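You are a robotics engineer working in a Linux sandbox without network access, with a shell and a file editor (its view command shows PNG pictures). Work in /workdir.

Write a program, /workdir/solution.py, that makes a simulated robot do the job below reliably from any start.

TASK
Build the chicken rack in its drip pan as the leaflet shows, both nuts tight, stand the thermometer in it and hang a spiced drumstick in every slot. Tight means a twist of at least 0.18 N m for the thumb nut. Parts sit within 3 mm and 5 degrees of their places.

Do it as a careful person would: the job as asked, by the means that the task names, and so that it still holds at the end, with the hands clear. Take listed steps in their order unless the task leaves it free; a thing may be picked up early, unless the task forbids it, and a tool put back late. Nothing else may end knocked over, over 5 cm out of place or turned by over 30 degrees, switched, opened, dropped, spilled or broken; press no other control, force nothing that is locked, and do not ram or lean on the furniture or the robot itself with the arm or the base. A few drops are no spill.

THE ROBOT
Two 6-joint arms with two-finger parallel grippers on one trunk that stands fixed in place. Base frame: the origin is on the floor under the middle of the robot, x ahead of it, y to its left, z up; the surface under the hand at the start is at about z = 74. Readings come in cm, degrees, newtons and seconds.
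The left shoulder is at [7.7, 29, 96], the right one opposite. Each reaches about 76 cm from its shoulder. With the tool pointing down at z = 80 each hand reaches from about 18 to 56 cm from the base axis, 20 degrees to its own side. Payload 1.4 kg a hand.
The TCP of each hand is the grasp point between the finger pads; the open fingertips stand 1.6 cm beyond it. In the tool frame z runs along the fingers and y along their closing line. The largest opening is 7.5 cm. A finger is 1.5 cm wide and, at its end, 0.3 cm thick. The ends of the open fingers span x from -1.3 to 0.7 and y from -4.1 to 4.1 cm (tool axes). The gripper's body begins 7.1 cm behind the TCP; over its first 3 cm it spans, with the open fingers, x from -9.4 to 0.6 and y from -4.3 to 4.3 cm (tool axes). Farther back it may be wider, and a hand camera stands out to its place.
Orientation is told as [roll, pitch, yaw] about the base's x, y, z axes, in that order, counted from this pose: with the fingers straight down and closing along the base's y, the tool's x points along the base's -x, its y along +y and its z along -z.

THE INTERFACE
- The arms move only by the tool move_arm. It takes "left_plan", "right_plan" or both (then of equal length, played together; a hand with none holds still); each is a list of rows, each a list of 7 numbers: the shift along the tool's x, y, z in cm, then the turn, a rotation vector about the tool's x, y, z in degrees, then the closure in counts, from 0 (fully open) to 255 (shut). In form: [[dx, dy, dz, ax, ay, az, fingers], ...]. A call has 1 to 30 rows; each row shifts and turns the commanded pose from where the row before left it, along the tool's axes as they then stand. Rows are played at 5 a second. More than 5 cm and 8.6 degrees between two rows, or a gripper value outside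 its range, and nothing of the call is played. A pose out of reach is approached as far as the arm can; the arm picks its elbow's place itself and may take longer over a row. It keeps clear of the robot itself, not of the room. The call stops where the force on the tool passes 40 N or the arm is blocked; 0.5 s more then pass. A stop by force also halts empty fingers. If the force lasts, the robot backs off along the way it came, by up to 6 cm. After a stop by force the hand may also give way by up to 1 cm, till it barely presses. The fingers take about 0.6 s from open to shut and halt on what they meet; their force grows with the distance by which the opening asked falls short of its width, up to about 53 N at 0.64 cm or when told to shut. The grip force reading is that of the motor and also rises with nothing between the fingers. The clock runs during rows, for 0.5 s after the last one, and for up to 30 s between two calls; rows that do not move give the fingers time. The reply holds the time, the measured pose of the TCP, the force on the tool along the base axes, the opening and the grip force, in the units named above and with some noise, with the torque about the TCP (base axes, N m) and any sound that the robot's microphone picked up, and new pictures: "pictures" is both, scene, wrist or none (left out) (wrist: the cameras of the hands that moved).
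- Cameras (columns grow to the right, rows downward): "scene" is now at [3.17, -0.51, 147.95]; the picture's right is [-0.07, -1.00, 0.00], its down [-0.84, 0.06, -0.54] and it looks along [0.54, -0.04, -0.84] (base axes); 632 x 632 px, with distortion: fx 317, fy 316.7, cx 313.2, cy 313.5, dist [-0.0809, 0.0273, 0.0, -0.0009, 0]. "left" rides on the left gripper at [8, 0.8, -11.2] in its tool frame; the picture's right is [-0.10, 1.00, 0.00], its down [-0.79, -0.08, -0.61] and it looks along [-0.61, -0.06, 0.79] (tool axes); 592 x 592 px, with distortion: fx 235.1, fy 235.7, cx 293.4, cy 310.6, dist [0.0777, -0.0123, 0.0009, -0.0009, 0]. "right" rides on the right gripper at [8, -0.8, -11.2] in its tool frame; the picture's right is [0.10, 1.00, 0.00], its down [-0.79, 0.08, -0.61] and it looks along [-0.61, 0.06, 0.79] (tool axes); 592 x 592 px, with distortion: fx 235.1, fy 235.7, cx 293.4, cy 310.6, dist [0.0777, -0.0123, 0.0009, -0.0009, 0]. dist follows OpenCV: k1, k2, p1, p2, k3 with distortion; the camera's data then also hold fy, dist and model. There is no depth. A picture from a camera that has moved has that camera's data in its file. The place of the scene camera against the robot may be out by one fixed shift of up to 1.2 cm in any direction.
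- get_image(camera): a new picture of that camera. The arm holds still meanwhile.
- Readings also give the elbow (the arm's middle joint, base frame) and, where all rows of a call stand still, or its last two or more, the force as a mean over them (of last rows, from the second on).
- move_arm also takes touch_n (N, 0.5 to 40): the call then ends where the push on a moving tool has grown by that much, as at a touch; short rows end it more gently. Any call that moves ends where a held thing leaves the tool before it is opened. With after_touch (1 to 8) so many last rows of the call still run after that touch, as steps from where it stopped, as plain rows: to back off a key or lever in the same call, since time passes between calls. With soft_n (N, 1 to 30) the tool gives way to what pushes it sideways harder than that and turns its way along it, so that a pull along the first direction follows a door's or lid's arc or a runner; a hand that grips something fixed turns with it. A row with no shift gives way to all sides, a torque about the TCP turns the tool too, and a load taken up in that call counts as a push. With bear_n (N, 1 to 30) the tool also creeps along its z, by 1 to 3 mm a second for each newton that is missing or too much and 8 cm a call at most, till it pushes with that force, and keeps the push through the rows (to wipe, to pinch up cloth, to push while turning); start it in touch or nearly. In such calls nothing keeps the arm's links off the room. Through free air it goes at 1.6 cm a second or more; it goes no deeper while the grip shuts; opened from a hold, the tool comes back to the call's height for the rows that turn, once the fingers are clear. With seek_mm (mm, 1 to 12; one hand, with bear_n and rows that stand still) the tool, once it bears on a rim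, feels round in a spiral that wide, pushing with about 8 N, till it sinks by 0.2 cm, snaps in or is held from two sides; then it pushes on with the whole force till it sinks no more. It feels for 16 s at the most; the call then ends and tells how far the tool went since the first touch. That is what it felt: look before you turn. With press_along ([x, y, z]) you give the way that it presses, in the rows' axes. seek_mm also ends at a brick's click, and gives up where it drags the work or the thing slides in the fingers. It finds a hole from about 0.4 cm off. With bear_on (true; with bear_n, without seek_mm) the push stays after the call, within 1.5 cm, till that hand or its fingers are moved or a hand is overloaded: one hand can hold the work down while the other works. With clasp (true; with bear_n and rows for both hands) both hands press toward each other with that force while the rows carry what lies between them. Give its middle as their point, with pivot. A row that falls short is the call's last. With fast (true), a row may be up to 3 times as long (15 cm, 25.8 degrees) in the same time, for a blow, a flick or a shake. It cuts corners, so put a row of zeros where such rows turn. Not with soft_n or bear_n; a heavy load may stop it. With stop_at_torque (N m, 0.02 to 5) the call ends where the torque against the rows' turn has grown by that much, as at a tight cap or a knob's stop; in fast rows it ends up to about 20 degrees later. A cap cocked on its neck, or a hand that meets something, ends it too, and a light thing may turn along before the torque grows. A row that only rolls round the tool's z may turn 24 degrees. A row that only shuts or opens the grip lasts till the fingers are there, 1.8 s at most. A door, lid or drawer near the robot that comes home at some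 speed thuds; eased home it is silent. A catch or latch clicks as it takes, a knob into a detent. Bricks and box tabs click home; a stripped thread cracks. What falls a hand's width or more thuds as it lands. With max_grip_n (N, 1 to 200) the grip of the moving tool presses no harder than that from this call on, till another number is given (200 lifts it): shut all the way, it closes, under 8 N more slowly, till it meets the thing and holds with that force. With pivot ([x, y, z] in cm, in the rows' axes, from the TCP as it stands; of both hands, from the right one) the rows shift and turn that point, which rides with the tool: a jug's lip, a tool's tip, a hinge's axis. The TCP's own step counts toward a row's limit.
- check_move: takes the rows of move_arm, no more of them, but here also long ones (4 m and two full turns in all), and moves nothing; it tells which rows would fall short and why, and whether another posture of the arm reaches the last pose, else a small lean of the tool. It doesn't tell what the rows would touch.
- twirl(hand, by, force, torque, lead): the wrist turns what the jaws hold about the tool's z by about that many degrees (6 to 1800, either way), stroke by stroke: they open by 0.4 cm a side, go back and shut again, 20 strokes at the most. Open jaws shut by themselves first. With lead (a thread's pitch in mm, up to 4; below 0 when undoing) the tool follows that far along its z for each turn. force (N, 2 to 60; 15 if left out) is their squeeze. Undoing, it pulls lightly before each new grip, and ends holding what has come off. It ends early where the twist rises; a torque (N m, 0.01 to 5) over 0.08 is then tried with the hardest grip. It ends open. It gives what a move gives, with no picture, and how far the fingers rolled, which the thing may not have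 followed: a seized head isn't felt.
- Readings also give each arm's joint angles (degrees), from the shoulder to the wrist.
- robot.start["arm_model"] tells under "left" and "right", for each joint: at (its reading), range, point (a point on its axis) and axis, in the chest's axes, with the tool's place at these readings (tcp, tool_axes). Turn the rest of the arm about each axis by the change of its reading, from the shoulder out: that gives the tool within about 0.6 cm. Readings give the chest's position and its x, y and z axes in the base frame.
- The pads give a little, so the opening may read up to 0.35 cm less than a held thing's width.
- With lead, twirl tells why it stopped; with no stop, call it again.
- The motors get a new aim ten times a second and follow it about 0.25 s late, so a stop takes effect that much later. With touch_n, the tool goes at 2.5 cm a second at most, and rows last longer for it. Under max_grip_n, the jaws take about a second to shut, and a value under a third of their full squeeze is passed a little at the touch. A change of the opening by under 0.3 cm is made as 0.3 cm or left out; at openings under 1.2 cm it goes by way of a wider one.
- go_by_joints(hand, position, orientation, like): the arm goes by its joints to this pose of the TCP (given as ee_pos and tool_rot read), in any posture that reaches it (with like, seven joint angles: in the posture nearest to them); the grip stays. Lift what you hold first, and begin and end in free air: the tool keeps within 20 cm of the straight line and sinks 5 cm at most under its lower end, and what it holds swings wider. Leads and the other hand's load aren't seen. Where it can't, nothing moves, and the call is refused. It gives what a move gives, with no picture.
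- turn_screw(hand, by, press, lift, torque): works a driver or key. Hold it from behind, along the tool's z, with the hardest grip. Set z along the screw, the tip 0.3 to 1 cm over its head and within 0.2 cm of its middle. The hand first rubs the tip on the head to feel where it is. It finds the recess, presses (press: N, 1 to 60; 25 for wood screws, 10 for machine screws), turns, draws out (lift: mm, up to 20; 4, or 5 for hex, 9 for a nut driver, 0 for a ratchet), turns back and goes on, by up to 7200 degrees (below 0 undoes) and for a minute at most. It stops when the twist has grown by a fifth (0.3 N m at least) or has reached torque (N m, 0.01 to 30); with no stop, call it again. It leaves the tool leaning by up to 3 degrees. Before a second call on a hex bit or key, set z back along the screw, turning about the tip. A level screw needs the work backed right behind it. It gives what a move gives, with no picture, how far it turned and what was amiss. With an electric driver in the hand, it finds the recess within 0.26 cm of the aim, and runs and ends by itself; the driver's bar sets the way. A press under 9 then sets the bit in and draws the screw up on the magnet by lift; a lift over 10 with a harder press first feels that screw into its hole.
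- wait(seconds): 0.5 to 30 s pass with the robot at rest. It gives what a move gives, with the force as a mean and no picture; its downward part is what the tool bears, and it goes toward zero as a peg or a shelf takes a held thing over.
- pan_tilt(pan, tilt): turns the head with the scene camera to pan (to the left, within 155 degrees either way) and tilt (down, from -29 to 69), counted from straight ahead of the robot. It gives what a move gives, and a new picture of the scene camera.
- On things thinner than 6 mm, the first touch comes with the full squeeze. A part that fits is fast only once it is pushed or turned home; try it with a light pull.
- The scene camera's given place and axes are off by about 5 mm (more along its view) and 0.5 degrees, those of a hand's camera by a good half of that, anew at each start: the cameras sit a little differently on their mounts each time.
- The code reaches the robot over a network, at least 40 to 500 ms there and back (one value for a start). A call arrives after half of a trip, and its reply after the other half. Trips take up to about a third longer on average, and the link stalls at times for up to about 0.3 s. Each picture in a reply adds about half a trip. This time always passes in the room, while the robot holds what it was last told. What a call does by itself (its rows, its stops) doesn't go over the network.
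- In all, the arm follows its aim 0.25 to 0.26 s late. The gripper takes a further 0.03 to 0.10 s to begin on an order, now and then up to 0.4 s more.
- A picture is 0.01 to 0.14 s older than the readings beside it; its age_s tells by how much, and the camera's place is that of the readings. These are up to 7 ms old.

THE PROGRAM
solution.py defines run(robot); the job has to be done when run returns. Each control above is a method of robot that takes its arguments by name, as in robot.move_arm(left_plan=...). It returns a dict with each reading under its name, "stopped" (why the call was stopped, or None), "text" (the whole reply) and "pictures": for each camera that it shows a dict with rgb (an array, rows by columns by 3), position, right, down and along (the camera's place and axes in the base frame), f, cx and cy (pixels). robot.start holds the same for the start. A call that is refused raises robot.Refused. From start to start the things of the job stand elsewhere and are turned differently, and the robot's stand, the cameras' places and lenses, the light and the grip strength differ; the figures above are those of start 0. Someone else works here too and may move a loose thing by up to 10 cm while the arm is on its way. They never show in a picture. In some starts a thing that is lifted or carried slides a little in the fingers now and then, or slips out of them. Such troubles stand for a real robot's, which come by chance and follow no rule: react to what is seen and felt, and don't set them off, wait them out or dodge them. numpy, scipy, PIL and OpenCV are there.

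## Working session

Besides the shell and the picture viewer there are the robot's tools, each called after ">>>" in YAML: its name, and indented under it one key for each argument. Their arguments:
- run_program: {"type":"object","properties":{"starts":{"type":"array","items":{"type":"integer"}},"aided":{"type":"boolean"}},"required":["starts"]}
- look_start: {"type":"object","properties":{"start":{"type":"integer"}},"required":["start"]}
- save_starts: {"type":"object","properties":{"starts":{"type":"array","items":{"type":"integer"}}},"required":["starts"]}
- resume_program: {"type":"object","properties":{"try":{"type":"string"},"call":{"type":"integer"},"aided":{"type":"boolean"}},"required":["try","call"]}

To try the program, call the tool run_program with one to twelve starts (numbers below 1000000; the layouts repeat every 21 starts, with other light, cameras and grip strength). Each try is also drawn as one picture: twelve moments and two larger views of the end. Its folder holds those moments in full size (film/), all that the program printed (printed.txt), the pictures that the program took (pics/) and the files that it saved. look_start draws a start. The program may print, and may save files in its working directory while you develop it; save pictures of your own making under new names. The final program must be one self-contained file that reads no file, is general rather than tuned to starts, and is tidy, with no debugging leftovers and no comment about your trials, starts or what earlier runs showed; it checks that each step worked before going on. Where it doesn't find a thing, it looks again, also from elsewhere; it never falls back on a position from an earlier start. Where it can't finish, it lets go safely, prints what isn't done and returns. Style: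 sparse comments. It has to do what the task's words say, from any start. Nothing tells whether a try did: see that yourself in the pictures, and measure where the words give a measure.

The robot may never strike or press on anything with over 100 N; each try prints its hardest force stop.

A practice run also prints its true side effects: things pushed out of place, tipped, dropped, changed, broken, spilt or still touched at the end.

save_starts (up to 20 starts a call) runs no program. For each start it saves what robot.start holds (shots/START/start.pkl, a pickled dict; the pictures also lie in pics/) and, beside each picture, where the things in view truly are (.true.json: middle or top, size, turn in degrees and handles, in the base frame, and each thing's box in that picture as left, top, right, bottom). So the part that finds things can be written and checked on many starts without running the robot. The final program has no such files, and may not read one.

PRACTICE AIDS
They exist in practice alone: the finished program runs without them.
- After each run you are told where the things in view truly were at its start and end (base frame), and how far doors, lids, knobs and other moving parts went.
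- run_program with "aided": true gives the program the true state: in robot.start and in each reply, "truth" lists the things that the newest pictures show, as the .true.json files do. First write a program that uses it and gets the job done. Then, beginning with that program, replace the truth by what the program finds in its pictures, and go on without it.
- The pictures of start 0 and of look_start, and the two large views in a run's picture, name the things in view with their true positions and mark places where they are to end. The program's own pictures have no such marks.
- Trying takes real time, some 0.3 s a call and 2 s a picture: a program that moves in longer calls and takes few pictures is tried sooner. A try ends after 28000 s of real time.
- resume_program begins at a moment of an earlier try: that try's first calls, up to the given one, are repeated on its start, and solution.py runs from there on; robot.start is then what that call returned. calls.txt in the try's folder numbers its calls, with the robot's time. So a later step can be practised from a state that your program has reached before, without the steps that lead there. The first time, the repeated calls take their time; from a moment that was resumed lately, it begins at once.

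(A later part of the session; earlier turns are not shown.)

```bash
cd /workdir && cat src/l_job.py
```

```text
# ---------------------------------------------------------------- the job

RAIL = FLOOR + SHOULDER
BOSS = 2.0
HANG = PLATE - 4.48
KNOB_OUT = 3.35
NUT_TRAVEL = 0.6
PITCH = 0.1
FREE_TURN = 0.88 * 360 * NUT_TRAVEL / PITCH
SNUG, ENOUGH, TIGHT = 0.1, 0.23, 0.33
PAN_RANGE = (35.0, 47.0)


def bridging(T, half, near, far):
    """The pose T with its near and far ends raised."""
    return T @ pose((near + far) / 2 * Z, Ry(math.degrees((near - far) / (2 * half))))


class Job(Carrier):
    turned = FREE_TURN
    retrying = 0

    def in_pan(self, *point):
        return self.world.pose(self.pan) @ pose(point)

    def post(self, end):
        return max(self.world.all('upright'), key=lambda t: end * t.local[0, 3])

    def across(self, height, level):
        """The pose midway between the uprights, as they stand at that height."""
        near, far = (apply(self.world.pose(self.post(end)), height * Z) for end in (-1, 1))
        T = self.in_pan(0, 0, level)
        return pose(np.r_[(near + far)[:2] / 2, T[2, 3]], Rz(heading(far - near) - heading(T[:, 0])) @ T[:3, :3])

    def watch(self, arm, points):
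        """Brings up the other hand for a second view; gives both cameras."""
        other = self.arms[arm.other]
        self.face(other, points, 16, 35, 15, np.mean(points, 0) - self.world.camera(arm.hand)[0][:3, 3])
        return [arm.hand, other.hand]

    def descent(self, tip):
        """The line along which a tip of the held thing goes down: that of the shoulder alone, if it is steep enough."""
        rates = self.hop.arm.rates(apply(self.hop.thing.local, tip))[:3, 1]
        return rates / rates[2] if angle(rates / rates[2], Z) < 17 else Z

    def level(self, T, tip):
        """Takes a tip of the held thing up or down to its height in that pose; it may touch."""
        arm, point = self.hop.arm, apply(self.hop.thing.local, tip)
        if self.descent(tip) is Z:
            arm.glide(self.aim(T), 0.25, 0 * Z, point)
        else:
            arm.dip(self.miss(T, tip)[2], point)

    def hover(self, entry, aside, cameras, within, tip):
        """Sets a tip of the held thing just over its place in the entry pose, or a little aside."""
        arm, thing, line = self.hop.arm, self.hop.thing, self.descent(tip)

        def place():
            return shifted(entry(), aside + 0.45 * line)

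        if self.miss(place(), tip)[2] > 0:
            arm.glide(self.aim(place()), point=apply(thing.local, tip))
        else:
            self.level(place(), tip)
        for _ in range(3):
            self.confirm(cameras, self.pan, thing)
            say('  over', self.miss(place(), tip))  # DEV
            if arm.settle(self.aim(place()), apply(thing.local, tip), within, line) < 2.5:
                break

    def seat(self, entry, cameras, within, tip=(0, 0, 0), size=(0.25, 0.25, 0), swing=0):
        """Lowers a tip of the held thing into the opening that it meets at the entry pose, feeling about if need be."""
        arm, thing = self.hop.arm, self.hop.thing

        def height():
            return self.miss(entry(), tip)[2]

        for attempt in range(7):
            self.hover(entry, 0.06 * math.sqrt(attempt) * (Rz(137 * attempt) @ X) * np.sign(size), cameras, within, tip)
            for k in range(2):
                if height() > -0.35:
                    self.level(shifted(entry(), -0.55 * Z), tip)
                    say('  down', self.miss(entry(), tip), arm.force, self.descent(tip))  # DEV
                if height() > -0.2 and not k and (swing or attempt % 2 or self.descent(tip) is Z or not size[0]):
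                    here = self.aim(shifted(entry(), (height() - 0.05) * Z))
                    arm.stir(here, apply(thing.local, tip), size, 0.6 + 0.1 * attempt, swing)
                    say('  stir', self.miss(entry(), tip), arm.force)  # DEV
            if height() < -0.3:
                self.confirm(cameras, self.pan, thing)
                say('  seen', self.miss(entry(), tip))  # DEV
                if height() < -0.25 and norm(self.miss(entry(), tip)[:2]) < 0.45:
                    return
        raise Trouble('the %s did not go in' % thing.kind)

    def leave(self, goal, cameras, tips, within):
        """Lets go of the held thing and checks that it sits in its place."""
        world, thing = self.world, self.hop.thing
        self.let_go(self.pan)
        self.jostle()
        world.loosen(thing, (0.08, 0.08, 0.15, 1, 0.7, 0.5))
        for _ in range(2):
            self.confirm(cameras, self.pan, thing)
            say('  left', *[gap(goal(), world.pose(thing), tip)[:3] for tip in tips])  # DEV
            if all((abs(gap(goal(), world.pose(thing), tip)[:3]) < within).all() for tip in tips):
                thing.done = True
                return thing
            world.unsettle(thing, 0.15)
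        raise Trouble('the %s does not sit right' % thing.kind)

    def jostle(self):
        """Allows for the play of the uprights in their seats."""
        for t in self.world.all('upright'):
            if t.done:
                self.world.loosen(t, (0.04, 0.04, 0, 0.03, 0.03, 0.3))

    def shift_pan(self, goal):
        world, T = self.world, self.world.pose(self.pan)
        way = [between(T, goal, 0.5), goal]
        hop = cheapest(self.hops(self.pan, self.options(self.pan, [T, T], 1.6), self.options(self.pan, way, 1.0), way))
        if not hop:
            raise Trouble('there is no grip on the pan')
        self.take(hop)
        hop.arm.glide(self.aim(goal), 0.4, 2 * unit(gap(T, goal)[:3]))
        self.let_go()
        T = world.pose(self.pan)
        world.put(self.pan, pose((*T[:2, 3], TABLE), Rz(heading(T[:, 0]))), lying(0.4, 1.5))
        self.confirm([hop.arm.hand], self.pan)

    def place_pan(self):
        """Draws the pan a little way, if that is needed to reach all of the rack."""
        T = self.world.pose(self.pan)
        if self.pan.done or PAN_RANGE[0] < T[0, 3] < PAN_RANGE[1]:
            return
        if self.hop:
            self.discard()
        way = np.clip(T[0, 3] + 4 * np.sign(PAN_RANGE[0] - T[0, 3]), PAN_RANGE[0] + 1, PAN_RANGE[1] - 3) - T[0, 3]
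        goals = [shifted(T, way * Rz(a) @ X) for a in range(-20, 21, 5)]
        self.shift_pan(max(goals, key=lambda goal: room_for(self.world, self.pan, goal)))
        self.pan.done = True

    def fit_upright(self, end):
        def goal():
            return self.in_pan(end * SPAN, 0, FLOOR)

        arm = self.bring('upright', lambda: from_above(goal()))
        cameras = self.watch(arm, apply(goal(), [(0, -4, 1), (0, 4, 1)]))
        self.confirm(cameras, self.pan, arm.load)
        self.seat(lambda: shifted(goal(), (SEAT - FLOOR) * Z), cameras, (0.07, 0.07, 0.25, 1, 1.5, 0.5))
        arm.glide(self.aim(goal()), 0.25, -Z)
        thing = self.leave(goal, cameras, [(0, -5, 0), (0, 5, 0), (0, 0, 8)], 0.3)
        self.world.assume(thing, lambda T: [*T[:2, 2], T[2, 3] - FLOOR], [0.001, 0.001, 0.03])

    def fit_brace(self):
        def goal(near=0.0, far=0.0):
            return bridging(self.across(CHEEK, FLOOR + FOOT + 0.6), 12.5, near, far)

        def way():
            return [goal() @ T for T in (pose((0, 4, 6), Ry(-13)), pose((0, 0, 5), Ry(-13)), pose(1.8 * Z), pose())]

        arm = self.bring('brace', way)
        cameras = self.watch(arm, apply(goal(), [(-12, 0, 1), (-10, 0, 3)]))
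        for k in (0, 1) if self.miss(goal())[2] > 4 else ():
            self.confirm(cameras, self.pan, arm.load)
            arm.glide(self.aim(way()[k]))
            arm.settle(self.aim(way()[k]), arm.load.local[:3, 3], (0.08, 0.2, 0.25, 2, 1, 0.7))
        self.confirm(cameras, self.pan, arm.load)
        self.seat(lambda: goal(1, 2.1), cameras, (0.12, 0.07, 0.25, 2, 0.8, 0.7), -12.5 * X, (0, 0.3, 0))
        cameras = self.watch(arm, apply(goal(), [(12, 0, 1), (10, 0, 1)]))
        self.hover(lambda: goal(0, 1), 0 * Z, cameras, (0.3, 0.15, 0.5, 2, 1.5, 1), 12.5 * X)
        arm.glide(self.aim(goal(0.1, 0.3)), 0.25, 0 * Z)

        # Loose between the fingers and led from side to side, it drops into its cradles.
        with contextlib.suppress(Dropped):
            arm.jaws(arm.width + 0.5)
        for y in (0.6, -0.6, 0):
            for _ in range(2):
                with contextlib.suppress(Dropped):
                    arm.glide(self.aim(goal(0.2, 0.2) @ pose(y * Y)), 0.15, 0 * Z)
                    break
        self.world.put(arm.load, goal(), lying(0.1, 0.3), self.pan)
        self.leave(goal, cameras, [-12 * X, 12 * X], (0.6, 0.35, 0.75))

    def fit_rail(self):
        def goal():
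            return self.across(STUD_TOP, RAIL)

        def onto(end, near, far):
            T = bridging(goal(), SPAN, near, far)
            return shifted(T, (apply(self.world.pose(self.post(end)), STUD_TOP * Z) - apply(T, end * SPAN * X)) * [1, 1, 0])

        arm, stud = self.bring('rail', lambda: from_above(goal())), STUD_TOP - SHOULDER
        cameras = self.watch(arm, apply(goal(), [(-SPAN, 0, 1), (-SPAN, 0, -2), (-12, 0, 4)]))
        self.confirm(cameras, self.pan, arm.load)
        self.seat(lambda: onto(-1, stud, stud + 1.3), cameras, (0.04, 0.04, 0.25, 2, 0.8, 0.4), -SPAN * X)
        cameras = self.watch(arm, apply(goal(), [(SPAN, 0, 1), (SPAN, 0, -2), (12, 0, 2.5)]))
        self.seat(lambda: onto(1, 0.3, stud), cameras, (0.04, 0.04, 0.25, 2, 0.6, 0.7), SPAN * X)
        arm.glide(self.aim(goal()), 0.25, -Z)
        self.leave(goal, cameras, [(x, y, 0) for x in (-SPAN, SPAN) for y in (-2, 2)], 0.3)

    def rack_part(self, kind, point):
        return next((t for t in self.world.all(kind) if t.known and t.parent is self.pan and norm(t.local[:3, 3] - point) < 2), None)

    def feel_stud(self, entry, cameras):
        """Rests the held nut on the stud, beside its hole; gives its height there."""
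        arm, nut = self.hop.arm, self.hop.thing
        self.hover(entry, 0.4 * Y, cameras, (0.15, 0.1, 0.3, 2, 2, 30), 0 * Z)
        for _ in range(2):
            self.level(shifted(entry(), 0.4 * Y - 0.55 * Z), 0 * Z)
        say('  felt', self.miss(entry()), arm.force)  # DEV
        if self.miss(entry())[2] < -0.42:
            return 0
        self.world.unsettle(nut, 0.08)
        self.world.assume(nut, lambda T: gap(entry(), arm.tool @ T)[2:3], [0.05])
        self.confirm(cameras, self.pan, nut)
        say('  felt', self.miss(entry()), arm.force)  # DEV
        return self.miss(entry())[2]

    def fit_nut(self, end):
        def goal(height=0.0):
            return pose(apply(self.world.pose(self.post(end)), (SHOULDER + PLATE + height) * Z))

        nut = self.rack_part('nut', (end * SPAN, 0, RAIL + PLATE))
        if not nut or gap(goal(), self.world.pose(nut))[2] > NUT_TRAVEL + 0.3:
            arm = self.bring('nut', lambda: from_above(goal()))
            nut = arm.load
            cameras = self.watch(arm, apply(self.world.pose(nut), np.r_[1.5 * circle(6) + 0.7 * Z, [-0.5 * Z, -2.5 * Z]]))
            self.confirm(cameras, self.pan, nut)
            top = 1.08 + self.feel_stud(lambda: goal(1.15), cameras)
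            first, last = sweep(arm, nut, goal()[:3, 3], inv(nut.local))
            swing = np.clip((first - last) / 2 - abs(wrap((first + last) / 2)), 5, 35)
            self.seat(lambda: goal(top), cameras, (0.04, 0.04, 0.25, 2, 2, 30), size=(0.17, 0.17, 0), swing=swing)
            self.level(goal(top - 0.7), 0 * Z)
            say('  home', self.miss(goal(top)), arm.force)  # DEV
            self.turned = 0
            self.leave(lambda: goal(NUT_TRAVEL), cameras, [0 * Z, 2 * Z], 0.3).done = False
        self.tighten(nut, goal)

    def tighten(self, nut, goal):
        """Screws the nut down stroke by stroke, until the torque is well above what it was while it ran free."""
        world = self.world
        for elbow in (STRETCHED, STRETCHED - 4, 0):
            options = [(arm, grip.pose, *sweep(arm, nut, goal()[:3, 3], grip.pose, elbow))
                       for arm in self.arms.values() for grip in GRIPS['nut'] if grip.pose[2, 2] < -0.25]
            arm, grip, first, last = max(options, key=lambda o: min(o[2] - o[3], 200) * (150 - angle(o[1][:3, 2], -Z))
                                         - norm(o[0].tool[:3, 3] - goal()[:3, 3]))
            if first - last >= 24:
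                break
        if first - last < 10:
            raise Trouble('the nut is out of reach')
        point, opening, lag = inv(grip)[:3, 3], 4.2, np.zeros(3)
        say('TURN', arm.hand, first, last, angle(grip[:3, 2], -Z))  # DEV

        def tool(a):
            return pose(world.pose(nut)[:3, 3], Rz(a)) @ grip

        def now():
            return (first + last) / 2 + wrap(heading((arm.tool @ inv(grip))[:, 0]) - (first + last) / 2)

        def swing(to, rest=0, push=None, aside=0 * Z):
            a = now()
            rows = 3 + int(max(abs(to - a) / 14, abs(arm.solve(tool(to)) - arm.q)[:5].max() / 5))
            path = [shifted(tool(a + t * (to - a)), t * aside) for t in eased(rows)]
            arm.follow(arm.solve(np.array(path)), rest, push, point, fast=bool(abs(to - a) > 5 * rows))
            return a - now()

        def locate():
            world.loosen(nut, (0.02, 0.02, 0.05, 0, 0, 0))
            self.confirm([arm.hand, 'scene'], self.pan)
            stud = apply(inv(world.pose(self.pan)), goal()[:3, 3])
            world.assume(nut, lambda T: [*T[:2, 2], *(T[:2, 3] - stud[:2])], [0.005, 0.005, 0.03, 0.03])

        def take_hold(look):
            """Swings the open fingers back, allowing for how they fell short of the nut before, and shuts them."""
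            for k in range(5):
                if k:
                    swing(first - 14)
                swing(first, aside=lag)
                miss = gap(arm.tool, tool(first), point)[:3]
                lag[:] = np.clip(lag + 0.6 * miss, -0.4, 0.4)
                if look or k == 3:
                    locate()
                    look, miss = False, gap(arm.tool, tool(first), point)[:3]
                say('  back', miss, lag)  # DEV
                if norm(miss) < 0.25 + 0.05 * k:
                    arm.jaws(0, 200 if self.turned + first - last > FREE_TURN else 30)
                    if 2.4 < arm.width < 3.2:
                        return
                    arm.jaws(opening)
                    look = True
            nut.lost = True
            raise Trouble('the fingers missed the nut')

        def tight():
            return torques[-1] > TIGHT or sum(torque > ENOUGH for torque in torques[-9:]) > 4

        def screw():
            step = 8 if torques[-1] > SNUG else max(22, FREE_TURN - 1.5 * (first - last) - 100 - self.turned)
            step = max(swing(max(last, now() - step), 2, -Z), 4)
            self.turned += step
            nut.local = shifted(nut.local, -np.clip(gap(goal(), world.pose(nut))[2], 0, PITCH * step / 360) * Z)
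            reading = arm.reply[arm.hand + '_ft_torque'][2]
            if self.turned < FREE_TURN and reading < 2 * TIGHT:
                idle.append((now(), reading))
            else:
                torques.append(reading - np.median([r for _, r in sorted(idle, key=lambda i: abs(i[0] - now()))[:3]] or 0.05))
            say('  stroke %.0f at %.0f sum %.0f' % (step, now(), self.turned), 'h %.2f' % gap(goal(), world.pose(nut))[2], gap(tool(now()), arm.tool, point)[:5], arm.force, arm.reply[arm.hand + '_ft_torque'], arm.width, '%.2f' % torques[-1])  # DEV

        middle = (first + last) / 2
        away = unit(Z - tool(middle)[:3, 2])
        if arm.clearance(arm.solve(np.array([shifted(tool(a), BACK * away) for a in (first, middle, last)]))).min() < 2:
            self.park(self.arms[arm.other])
        arm.jaws(opening)
        arm.travel(arm.solve(shifted(tool(middle), BACK * away)))
        self.confirm([arm.hand], self.pan, nut)
        arm.glide(tool(middle))
        idle, torques, most = [], [0], max(self.turned, FREE_TURN) + 1200
        for stroke in itertools.count():
            take_hold(stroke % 4 == 0)
            while now() > last + 5 and not tight() and self.turned < most:
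                screw()
            arm.closure = round(255 * (1 - opening / OPEN))
            arm.follow([arm.q], 1, 0 * Z)
            if tight() or self.turned >= most:
                break
        say('TIGHT', '%.0f' % self.turned, '%.2f' % torques[-1], stroke)  # DEV
        arm.glide(shifted(arm.tool, BACK * unit(Z - arm.tool[:3, 2])))
        self.jostle()
        self.confirm([arm.hand], self.pan, nut)
        if not tight() or gap(goal(), world.pose(nut))[2] > 0.25:
            raise Trouble('the nut is not tight')
        nut.done = True

    def fit_thermometer(self):
        def goal(height=0.0):
            return pose(apply(self.world.pose(self.world.one('rail')), BOSS * Z) + (height - 2.95) * Z)

        arm = self.bring('thermometer', lambda: [goal(9.5), goal(4.5), goal()])
        cameras = self.watch(arm, apply(goal(), [3 * Z, 7 * Z]))
        self.confirm(cameras, self.pan, arm.load)
        if self.miss(goal())[2] > 6:
            self.seat(lambda: goal(7.1), cameras, (0.06, 0.06, 0.25, 2, 2, 30), -4.15 * Z)
        for height in (5, 3, 1.5, 0):
            arm.glide(self.aim(goal(height)), 0.4, 0 * Z)
            say('  down', self.miss(goal()), arm.force)  # DEV
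        self.leave(goal, cameras, [3.5 * Z], 0.3)

    def hang_drumstick(self, side, x):
        def goal(out=KNOB_OUT, height=0.0):
            T = self.world.pose(self.world.one('rail'))
            return pose(apply(T, (x, side * out, 0)) + (HANG + height) * Z, Rz(heading(T[:, 0]) + 90))

        arm, neck = self.bring('drumstick', lambda: [goal(out, 0.9) for out in (7.5, 5, KNOB_OUT)]), 3.6 * Z
        world, thing, cameras = self.world, arm.load, [arm.hand]
        taken = thing.local
        for out in (5.8, 5.8):
            self.confirm(cameras, self.pan, thing)
            if len(cameras) == 1 and (self.retrying or norm(gap(taken, thing.local, neck)[:3]) > 0.3):
                cameras = self.watch(arm, apply(world.pose(thing), [KNOB * Z, 0 * Z, -4 * Z]))
                world.unsettle(thing, 0.3)
                self.confirm(cameras[::-1], self.pan, thing)
            if norm(self.miss(goal(out, 0.9), neck)[:3]) > 0.8:
                arm.glide(self.aim(goal(out, 0.9)))
        arm.settle(self.aim(goal(5.8, 0.9)), apply(thing.local, neck), (0.1, 0.3, 0.15, 4, 4, 5))
        arm.glide(self.aim(goal(height=0.9)), 0.5, 0 * Z)
        say('  in', self.miss(goal(), neck), arm.force)  # DEV
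        for _ in range(2):
            miss = self.miss(goal(), KNOB * Z)[:3] * [0, 1, 0]
            if 0.18 < norm(miss) < 0.7:
                arm.glide(self.aim(goal(KNOB_OUT + 0.8, 0.9)), 0.5, 0 * Z)
                arm.glide(self.aim(shifted(goal(height=0.9), -0.7 * miss)), 0.5, 0 * Z)
                say('  in', self.miss(goal(), neck), arm.force)  # DEV
        if norm(self.miss(goal(), neck)[:2]) > 0.6:
            raise Trouble('the drumstick did not go into its slot')
        self.level(goal(height=0.2), neck)
        off = self.miss(goal(), KNOB * Z)[:3] * [0, 1, 0]
        self.let_go(self.pan)
        world.put(thing, shifted(goal(), off), np.zeros(6), self.pan)
        world.loosen(thing, (0.1, 0.2, 0.1, 2, 2, 0), about=apply(goal(), KNOB * Z))
        for _ in range(2):
            self.confirm(cameras, self.pan, thing)
            say('  hung', gap(goal(), world.pose(thing), KNOB * Z), off)  # DEV
            if (abs(gap(goal(), world.pose(thing), KNOB * Z)[:3]) < (0.5, 0.35 + 0.3 * self.retrying, 0.5)).all():
                thing.done = True
                return
            cameras = self.watch(arm, apply(goal(), [KNOB * Z, 0 * Z, -4 * Z]))
            world.unsettle(thing, 0.2)
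        raise Trouble('the drumstick does not hang right')

    def steps(self):
        """The leaflet's steps: their names, the part and where it ends in the pan, and what does it."""
        ends = {1: 'far', -1: 'near'}
        for end in (1, -1):
            yield 'the %s upright' % ends[end], 'upright', (end * SPAN, 0, FLOOR), functools.partial(self.fit_upright, end)
        yield 'the brace', 'brace', (0, 0, FLOOR + FOOT + 0.6), self.fit_brace
        yield 'the rail', 'rail', (0, 0, RAIL), self.fit_rail
        for end in (-1, 1):
            yield 'the %s nut' % ends[end], 'nut', (end * SPAN, 0, RAIL + PLATE), functools.partial(self.fit_nut, end)
        yield 'the thermometer', 'thermometer', (0, 0, RAIL + BOSS - 2.95), self.fit_thermometer
        for n, (side, x) in enumerate(itertools.product((-1, 1), SLOTS[::-1]), 1):
            yield 'drumstick %d' % n, 'drumstick', (x, side * KNOB_OUT, RAIL + HANG), functools.partial(self.hang_drumstick, side, x)

    def open_steps(self):
        parts = [(name, self.rack_part(kind, point), action) for name, kind, point, action in self.steps()]
        return {name: action for name, part, action in parts if not (part and part.done)}

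    def attempt(self, action):
        try:
            action()
            return True
        except Trouble as trouble:
            self.trouble = trouble
            say('TROUBLE', trouble, [f.name + str(f.lineno) for f in traceback.extract_tb(trouble.__traceback__)[1:] if f.name[-1] != '2'])  # DEV
            return False

    def work(self):
        for hand in HANDS:
            self.world.see_fingers(self.world.view(hand, self.robot.start['pictures'][hand]))
        if any(self.attempt(self.survey) for _ in range(3)):
            self.build()

    def build(self):
        tries = collections.Counter()
        while self.open_steps():
            name, action = next(iter(self.open_steps().items()))
            self.retrying, tries[name] = tries[name], tries[name] + 1
            if self.retrying > 5:
                break
            say('STEP', name, self.arms['right'].reply['time'], self.arms['left'].reply['time']); checkpoint(self, name)  # DEV
            if self.attempt(self.place_pan) and self.attempt(action):
                for arm in self.arms.values():
                    arm.mishaps.clear()
            else:
                any(self.attempt(lambda: self.recover(isinstance(self.trouble, Dropped))) for _ in range(2))
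        if self.hop:
            self.attempt(self.discard)
        for arm in self.arms.values():
            self.attempt(functools.partial(self.park, arm))
```

```bash
cd /workdir && cat src/h_motion.py src/i_grasp.py
```

```text
# ---------------------------------------------------------------- moving

# By how many degrees a joint trails its aim: friction, its growth with the load, sag, a bias, and ripples of friction and bias.
DRAG = np.r_[0.38, 0.44, 0.42, 0.57, 0.65, 0.74, 0, 0.14, 0.14, 0.08, 0.19, 0, 0, -0.02, -0.03, -0.01, -0.09, 0, np.zeros(18)]
DRAG_SD = np.outer([0.08, 0.02, 0.015, 0.08, 0.07, 0.09], [0.8, 1, 1.3, 1.2, 1, 1.2]).ravel()
STRETCHED = 46  # with a straighter elbow the arm follows its aim unsteadily
RUN_UP = 0.7
STIFFNESS = np.radians([80, 80, 80, 10, 10, 10])
LEVER = np.radians([45, 45, 35, 24, 18, 10])
MARGIN = 3.0
SWAY = 1.0


class Trouble(Exception):
    """A step did not work and has to be tried afresh."""


class Dropped(Trouble):
    """The fingers no longer press on what they held."""


def eased(n):
    return 0.5 - 0.5 * np.cos(np.linspace(0, math.pi, n + 1)[1:])


class Arm:
    """Moves one arm between true poses, allowing for its errors and for the friction of its soft joints."""

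    def __init__(self, robot, world, hand):
        self.robot, self.world, self.hand = robot, world, hand
        self.other = HANDS[hand == 'left']
        self.closure = 0
        self.drag, self.drag_doubt = np.r_[DRAG, 0], np.diag(np.r_[DRAG_SD, 0] ** 2)
        self.mishaps = []
        self.reply = robot.start

    @property
    def q(self):
        return self.world.joints(self.hand)

    @property
    def aim(self):
        return self.world.aim[self.hand]

    @property
    def tool(self):
        return self.world.pose(self.hand)

    @property
    def load(self):
        return self.world.held(self.hand)

    @property
    def width(self):
        return self.world.width[self.hand]

    @property
    def force(self):
        return np.array(self.reply[self.hand + '_force'])

    def solve(self, T):
        return inverse(self.hand, inv(self.world.base(self.hand)) @ T)

    def balls(self, hand, postures, own):
        T, points, axes = chain(hand, np.asarray(postures))
        centres = np.concatenate([arm_balls(hand, points, axes),
                                  own[:, :3] @ T[:, :3, :3].transpose(0, 2, 1) + T[:, None, :3, 3]], 1)
        return apply(self.world.base(hand), centres.reshape(-1, 3)), np.tile(np.r_[ARM_RADII, own[:, 3]], len(T))

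    def clearance(self, postures, width=None, skip=(), load=None, apart=1.5, enough=MARGIN + 1):
        """The least room about the arm and its load at each posture."""
        own = gripper_shape(round(self.width if width is None else width, 1)).balls
        if load:
            own = np.r_[own, np.c_[apply(load.local, load.shape.balls[:, :3]), load.shape.balls[:, 3]]]
        P, r = self.balls(self.hand, postures, own)
        room = STAND.distance(P, r + enough + 1)
        room = np.maximum(room - 1, np.minimum(room, r + 0.55))
        room.reshape(len(postures), -1)[:, :3] = ARM_RADII[:3] + enough
        for t in self.world.things:
            if t.known and t not in skip and t.parent != self.hand:
                room = t.shape.distance(apply(inv(self.world.pose(t)), P), room)
        if apart:
            Q, s = self.balls(self.other, [self.world.joints(self.other)], gripper_shape(OPEN).balls[::2])
            room = np.minimum(room, (cdist(P, Q) - s - apart).min(1))
        return (room - r).reshape(len(postures), -1).min(1)

    def wariness(self, postures):
        """A cost for postures near those in which something went wrong."""
        return sum(2 * np.exp(-np.linalg.norm((postures - q) * LEVER, axis=-1) / 9) for q in self.mishaps)

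    def route(self, goal):
        """Postures that lead to the goal by straight moves of the joints, clear of everything."""
        ends, rng = np.array([self.q, goal]), self.world.rng
        room, ups, care = self.clearance(ends, load=self.load), forward(self.hand, ends)[:, 2, :3], 1.0

        def free(a, b):
            Q = np.linspace(a, b, 2 + int(norm((b - a) * LEVER) / 1.5))
            if self.load and cdist(forward(self.hand, Q)[:, 2, :3], ups).sum(1).max() > norm(ups[0] - ups[1]) + SWAY / care:
                return False
            away = np.linalg.norm((Q[:, None] - ends) * LEVER, axis=2)
            need = (np.minimum(0.7 * room, room - 0.1) + 0.12 * care * away).min(1)
            return (self.clearance(Q, load=self.load) >= np.minimum(need, MARGIN * care)).all()

        def nearest(tree, q):
            return min(tree, key=lambda branch: norm((branch[-1] - q) * LEVER))

        if free(*ends):
            return [goal]
        trees = [[[ends[0]]], [[goal]]]
        for i in range(2500):
            mine, other, care = trees[i % 2], trees[1 - i % 2], 1 / (1 + i / 1200)
            aim = ends[0] + rng.random() * (goal - ends[0]) + rng.normal([0, -15, -5, 0, 0, 0], 8 + i % 121 / 4)
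            branch = nearest(mine, aim)
            step = np.clip(aim, *LIMITS.T) - branch[-1]
            q = branch[-1] + step * min(1, rng.choice([5, 12, 30]) / (norm(step * LEVER) + 1e-6))
            if free(branch[-1], q):
                mine.append(branch + [q])
                rest = nearest(other, q)
                if free(q, rest[-1]):
                    path, short = (mine[-1] + rest[::-1])[::-1 if i % 2 else 1], []
                    while len(path) > 1:
                        path = path[next(k for k in range(len(path) - 1, 0, -1) if k == 1 or free(path[0], path[k])):]
                        short.append(path[0])
                    return short
        raise Trouble('no free way for the %s arm' % self.hand)

    def call(self, control, **arguments):
        """Tells whether the arm fell short of its command."""
        try:
            self.reply = getattr(self.robot, control)(**arguments)
        except self.robot.Refused as refusal:
            raise Trouble(str(refusal)) from None
        self.world.read(self.reply)
        stopped, short = self.reply['stopped'], 'out of reach' in self.reply['text']
        if stopped or short:
            self.world.adrift = set(HANDS)
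            self.world.aim.update({h: tool_pose(self.reply, h) for h in (HANDS if stopped else [self.hand])})
        if stopped:
            raise (Dropped if 'left the tool' in stopped else Trouble)(stopped)
        return short

    def rebase(self):
        """After a stop the commanded pose is not known, so it is set anew to the pose as read."""
        position, orientation, joints = (self.reply[self.hand + key] for key in ('_ee_pos', '_tool_rot', '_joint angles'))
        aim = tool_pose(self.reply, self.hand)
        with contextlib.suppress(Trouble):
            if not self.call('go_by_joints', hand=self.hand, position=position, orientation=orientation, like=joints):
                self.world.aim[self.hand] = aim
                self.world.adrift.discard(self.hand)

    def play(self, aims, rest=0, **options):
        """Commands these poses in rows that are rounded as the robot rounds them, so that no error builds up."""
        if self.hand in self.world.adrift and aims:
            self.rebase()
        rows, before = [], self.aim
        for T in aims:
            step = gap(before, T)
            for left in range(1 + int(max(norm(step[:3]) / 4.9, norm(step[3:]) / 8.5) / (3 if options.get('fast') else 1)), 0, -1):
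                rows.append(np.round(twist_of(inv(before) @ T) / left, 2))
                before = before @ twist(rows[-1])
        rows += [np.zeros(6)] * rest
        for k in range(0, len(rows), 30):
            plan = [[*map(float, row), self.closure] for row in rows[k:k + 30]]
            if self.call('move_arm', **{self.hand + '_plan': plan}, **options):
                if norm(gap(self.aim, before) / np.repeat([1, 5], 3)) > 2.5:
                    raise Trouble('the %s arm fell short' % self.hand)
                break
            self.world.aim[self.hand] = functools.reduce(np.matmul, map(twist, rows[k:k + 30]), self.aim)

    def lead(self, q, side):
        """How the lead of the aim over each joint, as it slides to that side, depends on the drag."""
        burden = self.world.burden(self.hand, q) / STIFFNESS
        own = weight_torque(self.hand, q) / STIFFNESS
        terms = side, side * abs(own + self.drag[-1] * burden), own, np.ones(6), side, np.ones(6)
        return np.c_[np.hstack([np.diag(term) for term in terms]), -burden]

    def expect(self, mass):
        self.drag_doubt[-1] = self.drag_doubt[:, -1] = 0
        self.drag[-1], self.drag_doubt[-1, -1] = mass, (0.4 * mass) ** 2

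    def learn(self, moved, run):
        """Updates the drag after a free move; run is how far each joint went since it last turned round."""
        keep = np.r_[np.ones(24), np.tile(np.exp(-abs(moved) / 25 - abs(moved).max() / 80 - 0.1 * (run != 0)), 2), 1]
        self.drag *= keep
        P = self.drag_doubt * np.outer(keep, keep) + np.diag((1 - keep ** 2) * np.r_[DRAG_SD, 0] ** 2)
        slid = (abs(run) > 0.9 * RUN_UP) & (self.q[2] > 36)
        H = self.lead(self.world.q[self.hand], np.sign(run))[slid]
        trail = (inverse(self.hand, self.aim) - inverse(self.hand, self.world.told[self.hand]))[slid]
        K = P @ H.T @ np.linalg.inv(H @ P @ H.T + 0.15 ** 2 * np.eye(len(H)))
        self.drag += K @ np.clip(trail - H @ self.drag, -0.9, 0.9)
        self.drag_doubt = P - K @ H @ P

    def follow(self, path, rest=1, push=None, point=(0, 0, 0), **options):
        """Leads the joints through true postures, one for each row; a push, even of nought, means that it may touch."""
        world, hand = self.world, self.hand
        start, before, slack = world.q[hand], self.q, world.side[hand]
        frame = world.told[hand] @ inv(forward(hand, start))
        side, run, aims = np.zeros(6), np.zeros(6), []
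        for true, force in zip(path, np.zeros((len(path), 3)) + (0 if push is None else push)):
            step, before = true - before, true
            run = np.where(run * step < 0, 0, run) + step
            side, slack = np.clip(side + step / 0.08, -1, 1), np.clip(slack + step / 0.05, -1, 1)
            q = true - world.joint_error(hand, true, slack)
            aim = q + self.lead(q, side) @ self.drag + force_torque(hand, q, force, point) / STIFFNESS
            aims.append(frame @ forward(hand, np.clip(aim, LIMITS[:, 0] - 2.5, LIMITS[:, 1] + 2.5)))
        self.play(aims, rest, **options)
        self.learn(world.q[hand] - start, run * (push is None and hand not in world.adrift))

    def travel(self, goal):
        start = self.q
        for q in self.route(goal):
            rows = max(abs(q - start).max() / 4.5, norm((q - start) * LEVER) / 2.8)
            stops = np.linspace(start, q, 2 + int(rows / 22))
            for a, b in zip(stops, stops[1:]):
                self.follow([a + t * (b - a) for t in eased(3 + int(rows / (len(stops) - 1)))], 0)
            start = q

    def glide(self, goal, pace=0.7, push=None, point=(0, 0, 0)):
        """A slow straight move of the tool."""
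        A, B = self.tool @ pose(point), goal @ pose(point)
        way = gap(A, B)
        steps = eased(3 + int(max(norm(way[:3]), norm(way[3:]) / 6) / pace))
        path = self.solve(np.array([between(A, B, t) @ inv(pose(point)) for t in steps]))
        if spare(path).min() < -5 and norm(gap(self.world.base(self.hand) @ forward(self.hand, np.clip(path[-1], *LIMITS.T)), goal)[:3]) > 1.2:
            raise Trouble('that is beyond the reach of the %s arm' % self.hand)
        self.follow(path, 1, push, point)

    def rates(self, point):
        return jacobian(self.hand, self.q, apply(forward(self.hand, self.q), point))

    def settle(self, goal, point, within, along=Z, tries=5):
        """Corrects by as few joints as will do, until a point of the tool lies on the given line through its goal."""
        scale = np.eye(6)
        scale[:2, 2] = -along[:2] / along[2]
        scale /= np.array(within)[:, None] * (1 + 1.5 * ramp(self.q[2], STRETCHED + 4, STRETCHED - 4))
        first = abs(scale @ gap(self.tool, goal, point)).max()
        for k in range(tries):
            miss, J = scale @ gap(self.tool, goal, point), scale @ self.rates(point)
            if abs(miss).max() < 1 + 0.1 * k:
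                break
            steps = [np.linalg.solve(J.T @ J + np.diag(reluctance), J.T @ miss)
                     for reluctance in itertools.product((0.1, 1e9), repeat=6)]
            scatter = 0.1 * np.linalg.norm(J, axis=0) * [1, 1.6, 2, 1.2, 1, 1] + 0.15
            self.nudge(min(steps, key=lambda s: norm(np.r_[miss - J @ s, scatter[abs(s) > 1e-3], 0.2 * s])))
        return first

    def nudge(self, step):
        """A joint sticks in a short step, so it takes a run-up from the side from which it came last."""
        goal = self.q + step * min(1, 4 / (abs(step).max() + 1e-9))
        short = (abs(step) > 1e-3) & (abs(step) < RUN_UP)
        start = np.where(short, goal - np.copysign(RUN_UP + 0.5 * abs(step), self.world.side[self.hand]), self.q)
        self.follow([start] * (2 if short.any() else 0) + [start + t * (goal - start) for t in eased(3)])

    def dip(self, depth, point):
        """Lowers a point of the tool by the shoulder alone, so that no other joint slips."""
        step = -depth / self.rates(point)[2, 1] * np.eye(6)[1]
        self.follow([self.q + t * step for t in eased(4)], 1, 0 * Z)

    def stir(self, goal, point, size, force, swing=0):
        """Bears down lightly on a point of the tool and leads it round a growing spiral, turning to and fro."""
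        give = 0.573 * (self.rates(point)[2] ** 2 / STIFFNESS).sum()
        t = np.linspace(0.1, 1, 27)
        u = t[:, None] * (Rz(1080 * t + self.world.rng.uniform(0, 360)) @ X)
        u = np.r_[u, [0.3 * u[-1], 0 * Z]]
        push = force * np.cross(Z, u) * np.sign(size) - min(1.3 + 0.3 / give, 6) * Z
        turns = Rz(swing * np.sin(np.linspace(0, 2 * math.pi, len(u))))
        path = [pose(apply(goal, point) + v * size, R @ goal[:3, :3]) @ inv(pose(point)) for v, R in zip(u, turns)]
        self.follow(self.solve(np.array(path)), 1, push, point)

    def press(self, force, point=PAD):
        """Holds the posture and gives that force; with none, nothing springs when the fingers open."""
        self.follow([self.q], 0, force, point)

    def jaws(self, width, force=200):
        self.closure = int(np.clip(round(255 * (1 - width / OPEN)), 0, 255))
        self.play([], 1, max_grip_n=force)


# ---------------------------------------------------------------- choosing grips

BACK = 4.5
Grip = collections.namedtuple('Grip', 'pose width cost')
Reach = collections.namedtuple('Reach', 'cost spin away opening')


def fan(point, closing, width, depths, cost, step=8):
    """Grips on one point from all sides; a depth says how far beyond the TCP that point lies."""
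    first = -X if closing[2] else -Z
    for a in range(0, 360, step):
        z = turn(a * closing) @ first
        for y in (closing, -closing) if point[0] or point[1] else (closing,):
            for k, depth in enumerate(depths):
                yield Grip(pose(np.array(point) - depth * z, np.c_[np.cross(y, z), y, z]), width, cost + 0.4 * k)


GRIPS = {kind: [grip for line in lines for grip in fan(*line)] for kind, lines in {
    'pan': [((15.75, 0, 1.5), X, 0.3, [1.1], 0)] + [((x, 7.75, 1.5), Y, 0.3, [1.1], 1) for x in (-9, 0, 9)],
    'upright': [((0, 0, 14.6), Y, 4.0, [0.5], 0.5), ((0, 0, 14.6), X, 2.2, [0.5], 0.5), ((0, 0, 11.5), Y, 2.2, [0.5], 0),
                ((0, 0, 11.5), X, 1.0, [0.5], 0), ((0, 0, 6), Y, 2.2, [0.7], 0)],
    'brace': [((x, 0, 0.1), Y, 1.2, [1.1, 1.3], x / 3) for x in (0, 3, 6, 9)],
    'rail': [((x, 0, 1.2), Y, 0.8, [0.9, 1.2], x / 2 - 1.5) for x in (3, 5.5, 8)] + [((0, 0, 1.4), Y, 2.0, [0.8, 1.1], 1)],
    'nut': [((0, 0, 1.2), Y, 2.85, [0.8, 1.1], 0, 4)],
    'thermometer': [((0, 0, 3.55), Y, 3.6, [0.8], 0), ((1.1, 0, 3.55), Z, 1.2, [1.1], 2)]
    + [((0, 0, z), Y, 0.34, [1.0], 2 - z / 3) for z in (1.5, -1, -3)],
    'drumstick': [((0, 0, KNOB), Y, 2.25, [0.8], 0), ((0, 0, SHANK), Y, 1.25, [0.9], 2)],
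}.items()}


def spins(kind, T):
    """The turns that leave a thing looking the same."""
    if kind in ROUND:
        level = heading(T[2, :2])
        return [pose(R=Rz(level + a)) for a in range(0, 360, 12)]
    return [pose(R=Rz(a) @ Rx(b)) for a in (0, 180) for b in ((0, 90, 180, 270) if kind == 'brace' else (0,))]


def strain(q):
    """A cost for postures near the joints' ends, where nothing is left for corrections."""
    tight = np.maximum(1 - spare(q) / [10, 10, 20, 10, 25, 15], 0)
    return 3 * (tight ** 2).sum(-1) + ramp(q[..., 2], STRETCHED + 4, STRETCHED - 6)


def reaches(arm, thing, way, slack, grips):
    """For each of the grips with which the arm can lead the thing along a way and let go, how best to do it."""
    if not grips:
        return {}
    T, carried = way[-1], np.array(way[:-1]) @ inv(way[-1])
    names, grips, turns = list(grips), list(grips.values()), np.array(spins(thing.kind, T))
    askew = 1.2 * (thing.kind == 'drumstick') * (np.arange(len(turns)) % 15 > 0)
    which = np.array(list(itertools.product(range(len(grips)), range(len(turns)))))
    tools = T @ turns[which[:, 1]] @ np.array([g.pose for g in grips])[which[:, 0]]
    keep = np.flatnonzero(tools[:, 2, 2] < 0.2)
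    keep = np.repeat(keep[spare(arm.solve(tools[keep])).min(1) > 0], 3)
    which, tools = which[keep], tools[keep]
    back, across = -tools[:, :3, 2], tools[:, :3, 1]
    share = np.resize([0.5, 0, 1], len(keep))[:, None]
    away = unit((1 - share) * back + share * unit(Z - across[:, 2:] * across + 0.1 * back))
    stations = np.repeat(tools[:, None], 3 + len(carried), 1)
    stations[:, :3, :3, 3] += away[:, None] * [[0], [BACK / 2], [BACK]]
    stations[:, 3:] = carried @ stations[:, 3:]
    Q = arm.solve(stations)
    widths, best = np.array([g.width for g in grips])[which[:, 0]], {}
    for width in np.unique(widths):
        rows = np.flatnonzero((widths == width) & (spare(Q).min((1, 2)) > 0))
        balls, room = gripper_shape(round(width + slack, 1)).balls, np.full(len(rows), 2.5)
        for k in range(Q.shape[1]):
            if len(rows):
                free = arm.clearance(Q[rows, k], width + slack, [thing], apart=0, enough=2.5) - 0.6 * (k == 2)
                if k < 3:
                    M = inv(T) @ stations[rows, k]
                    P = balls[:, :3] @ M[:, :3, :3].transpose(0, 2, 1) + M[:, None, :3, 3]
                    own = thing.shape.distance(P.reshape(-1, 3), np.tile(balls[:, 3] + 1, len(rows)))
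                    own = (own.reshape(len(rows), -1) - balls[:, 3]).min(1)
                    free = np.minimum(free, np.maximum(own, 5 * own - 2.2))
                room = np.minimum(room, free)
                rows, room = rows[room > 0.5], room[room > 0.5]
        costs = strain(Q[rows]).max(1, initial=0) + 0.8 / room + 4 * across[rows, 2] ** 2 + 0.5 * (1 - back[rows, 2])
        for row, cost in zip(rows, costs + arm.wariness(Q[rows, 0]) + askew[which[rows, 1]]):
            i, k = which[row]
            if names[i] not in best or cost < best[names[i]].cost - 0.02:
                best[names[i]] = Reach(cost, turns[k], away[row], width + slack)
    return best


def sweep(arm, nut, centre, grip, elbow=0):
    """The widest range of headings, high to low, through which the arm can turn a nut with that grip."""
    headings = np.arange(0, 360, 4)
    Q = arm.solve(np.array([pose(centre, R) for R in Rz(headings)]) @ grip)
    free, clear = (spare(Q) > [3, 3, 7, 3, 12, 5]).all(1) & (Q[:, 2] > elbow), np.ones(len(Q), bool)
    if free.any():
        clear[free] = arm.clearance(Q[free], 4.2, [nut], apart=0, enough=1) > 0.45
    free &= clear & np.roll(clear, 1) & np.roll(clear, -1)
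    steps, i = max((np.roll(free, -i).argmin() - 1, i) for i in range(len(free)))
    return headings[i] + 4 * steps, headings[i]


def room_for(world, thing, T):
    """The least room between a thing in that pose and what else stands on the ground."""
    P, r = apply(T, thing.shape.balls[:, :3]), thing.shape.balls[:, 3]
    below = ('table', 'board') if (P[:, 2] - r).min() > TABLE + 0.6 else ('table',)
    others = [t for t in world.things if t.known and thing not in (t, t.parent) and t.kind not in below]
    return min((t.shape.distance(apply(inv(world.pose(t)), P), r + 5) - r).min() for t in others)


def resting_places(world, thing, rests):
    """Free places on the table, or for food on a board, in random order."""
    rng, balls = world.rng, thing.shape.balls
    for k in range(9000):
        T = pose((rng.uniform(23, 58), rng.uniform(-55, 50), TABLE), Rz(rng.uniform(0, 360))) @ rests[k % len(rests)]
        P = apply(T, balls[:, :3])
        feet = (P[P[:, 2] - balls[:, 3] < TABLE + 0.4, None] + 1.3 * circle(6)).reshape(-1, 3)
        height = BOARD if thing.kind == 'drumstick' and k < 7000 else 0
        if on_table(world, np.r_[P, feet], 3).all() and (ground(world, feet) == TABLE + height).all():
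            if room_for(world, thing, shifted(T, height * Z)) > 2.2:
                yield shifted(T, height * Z)
```

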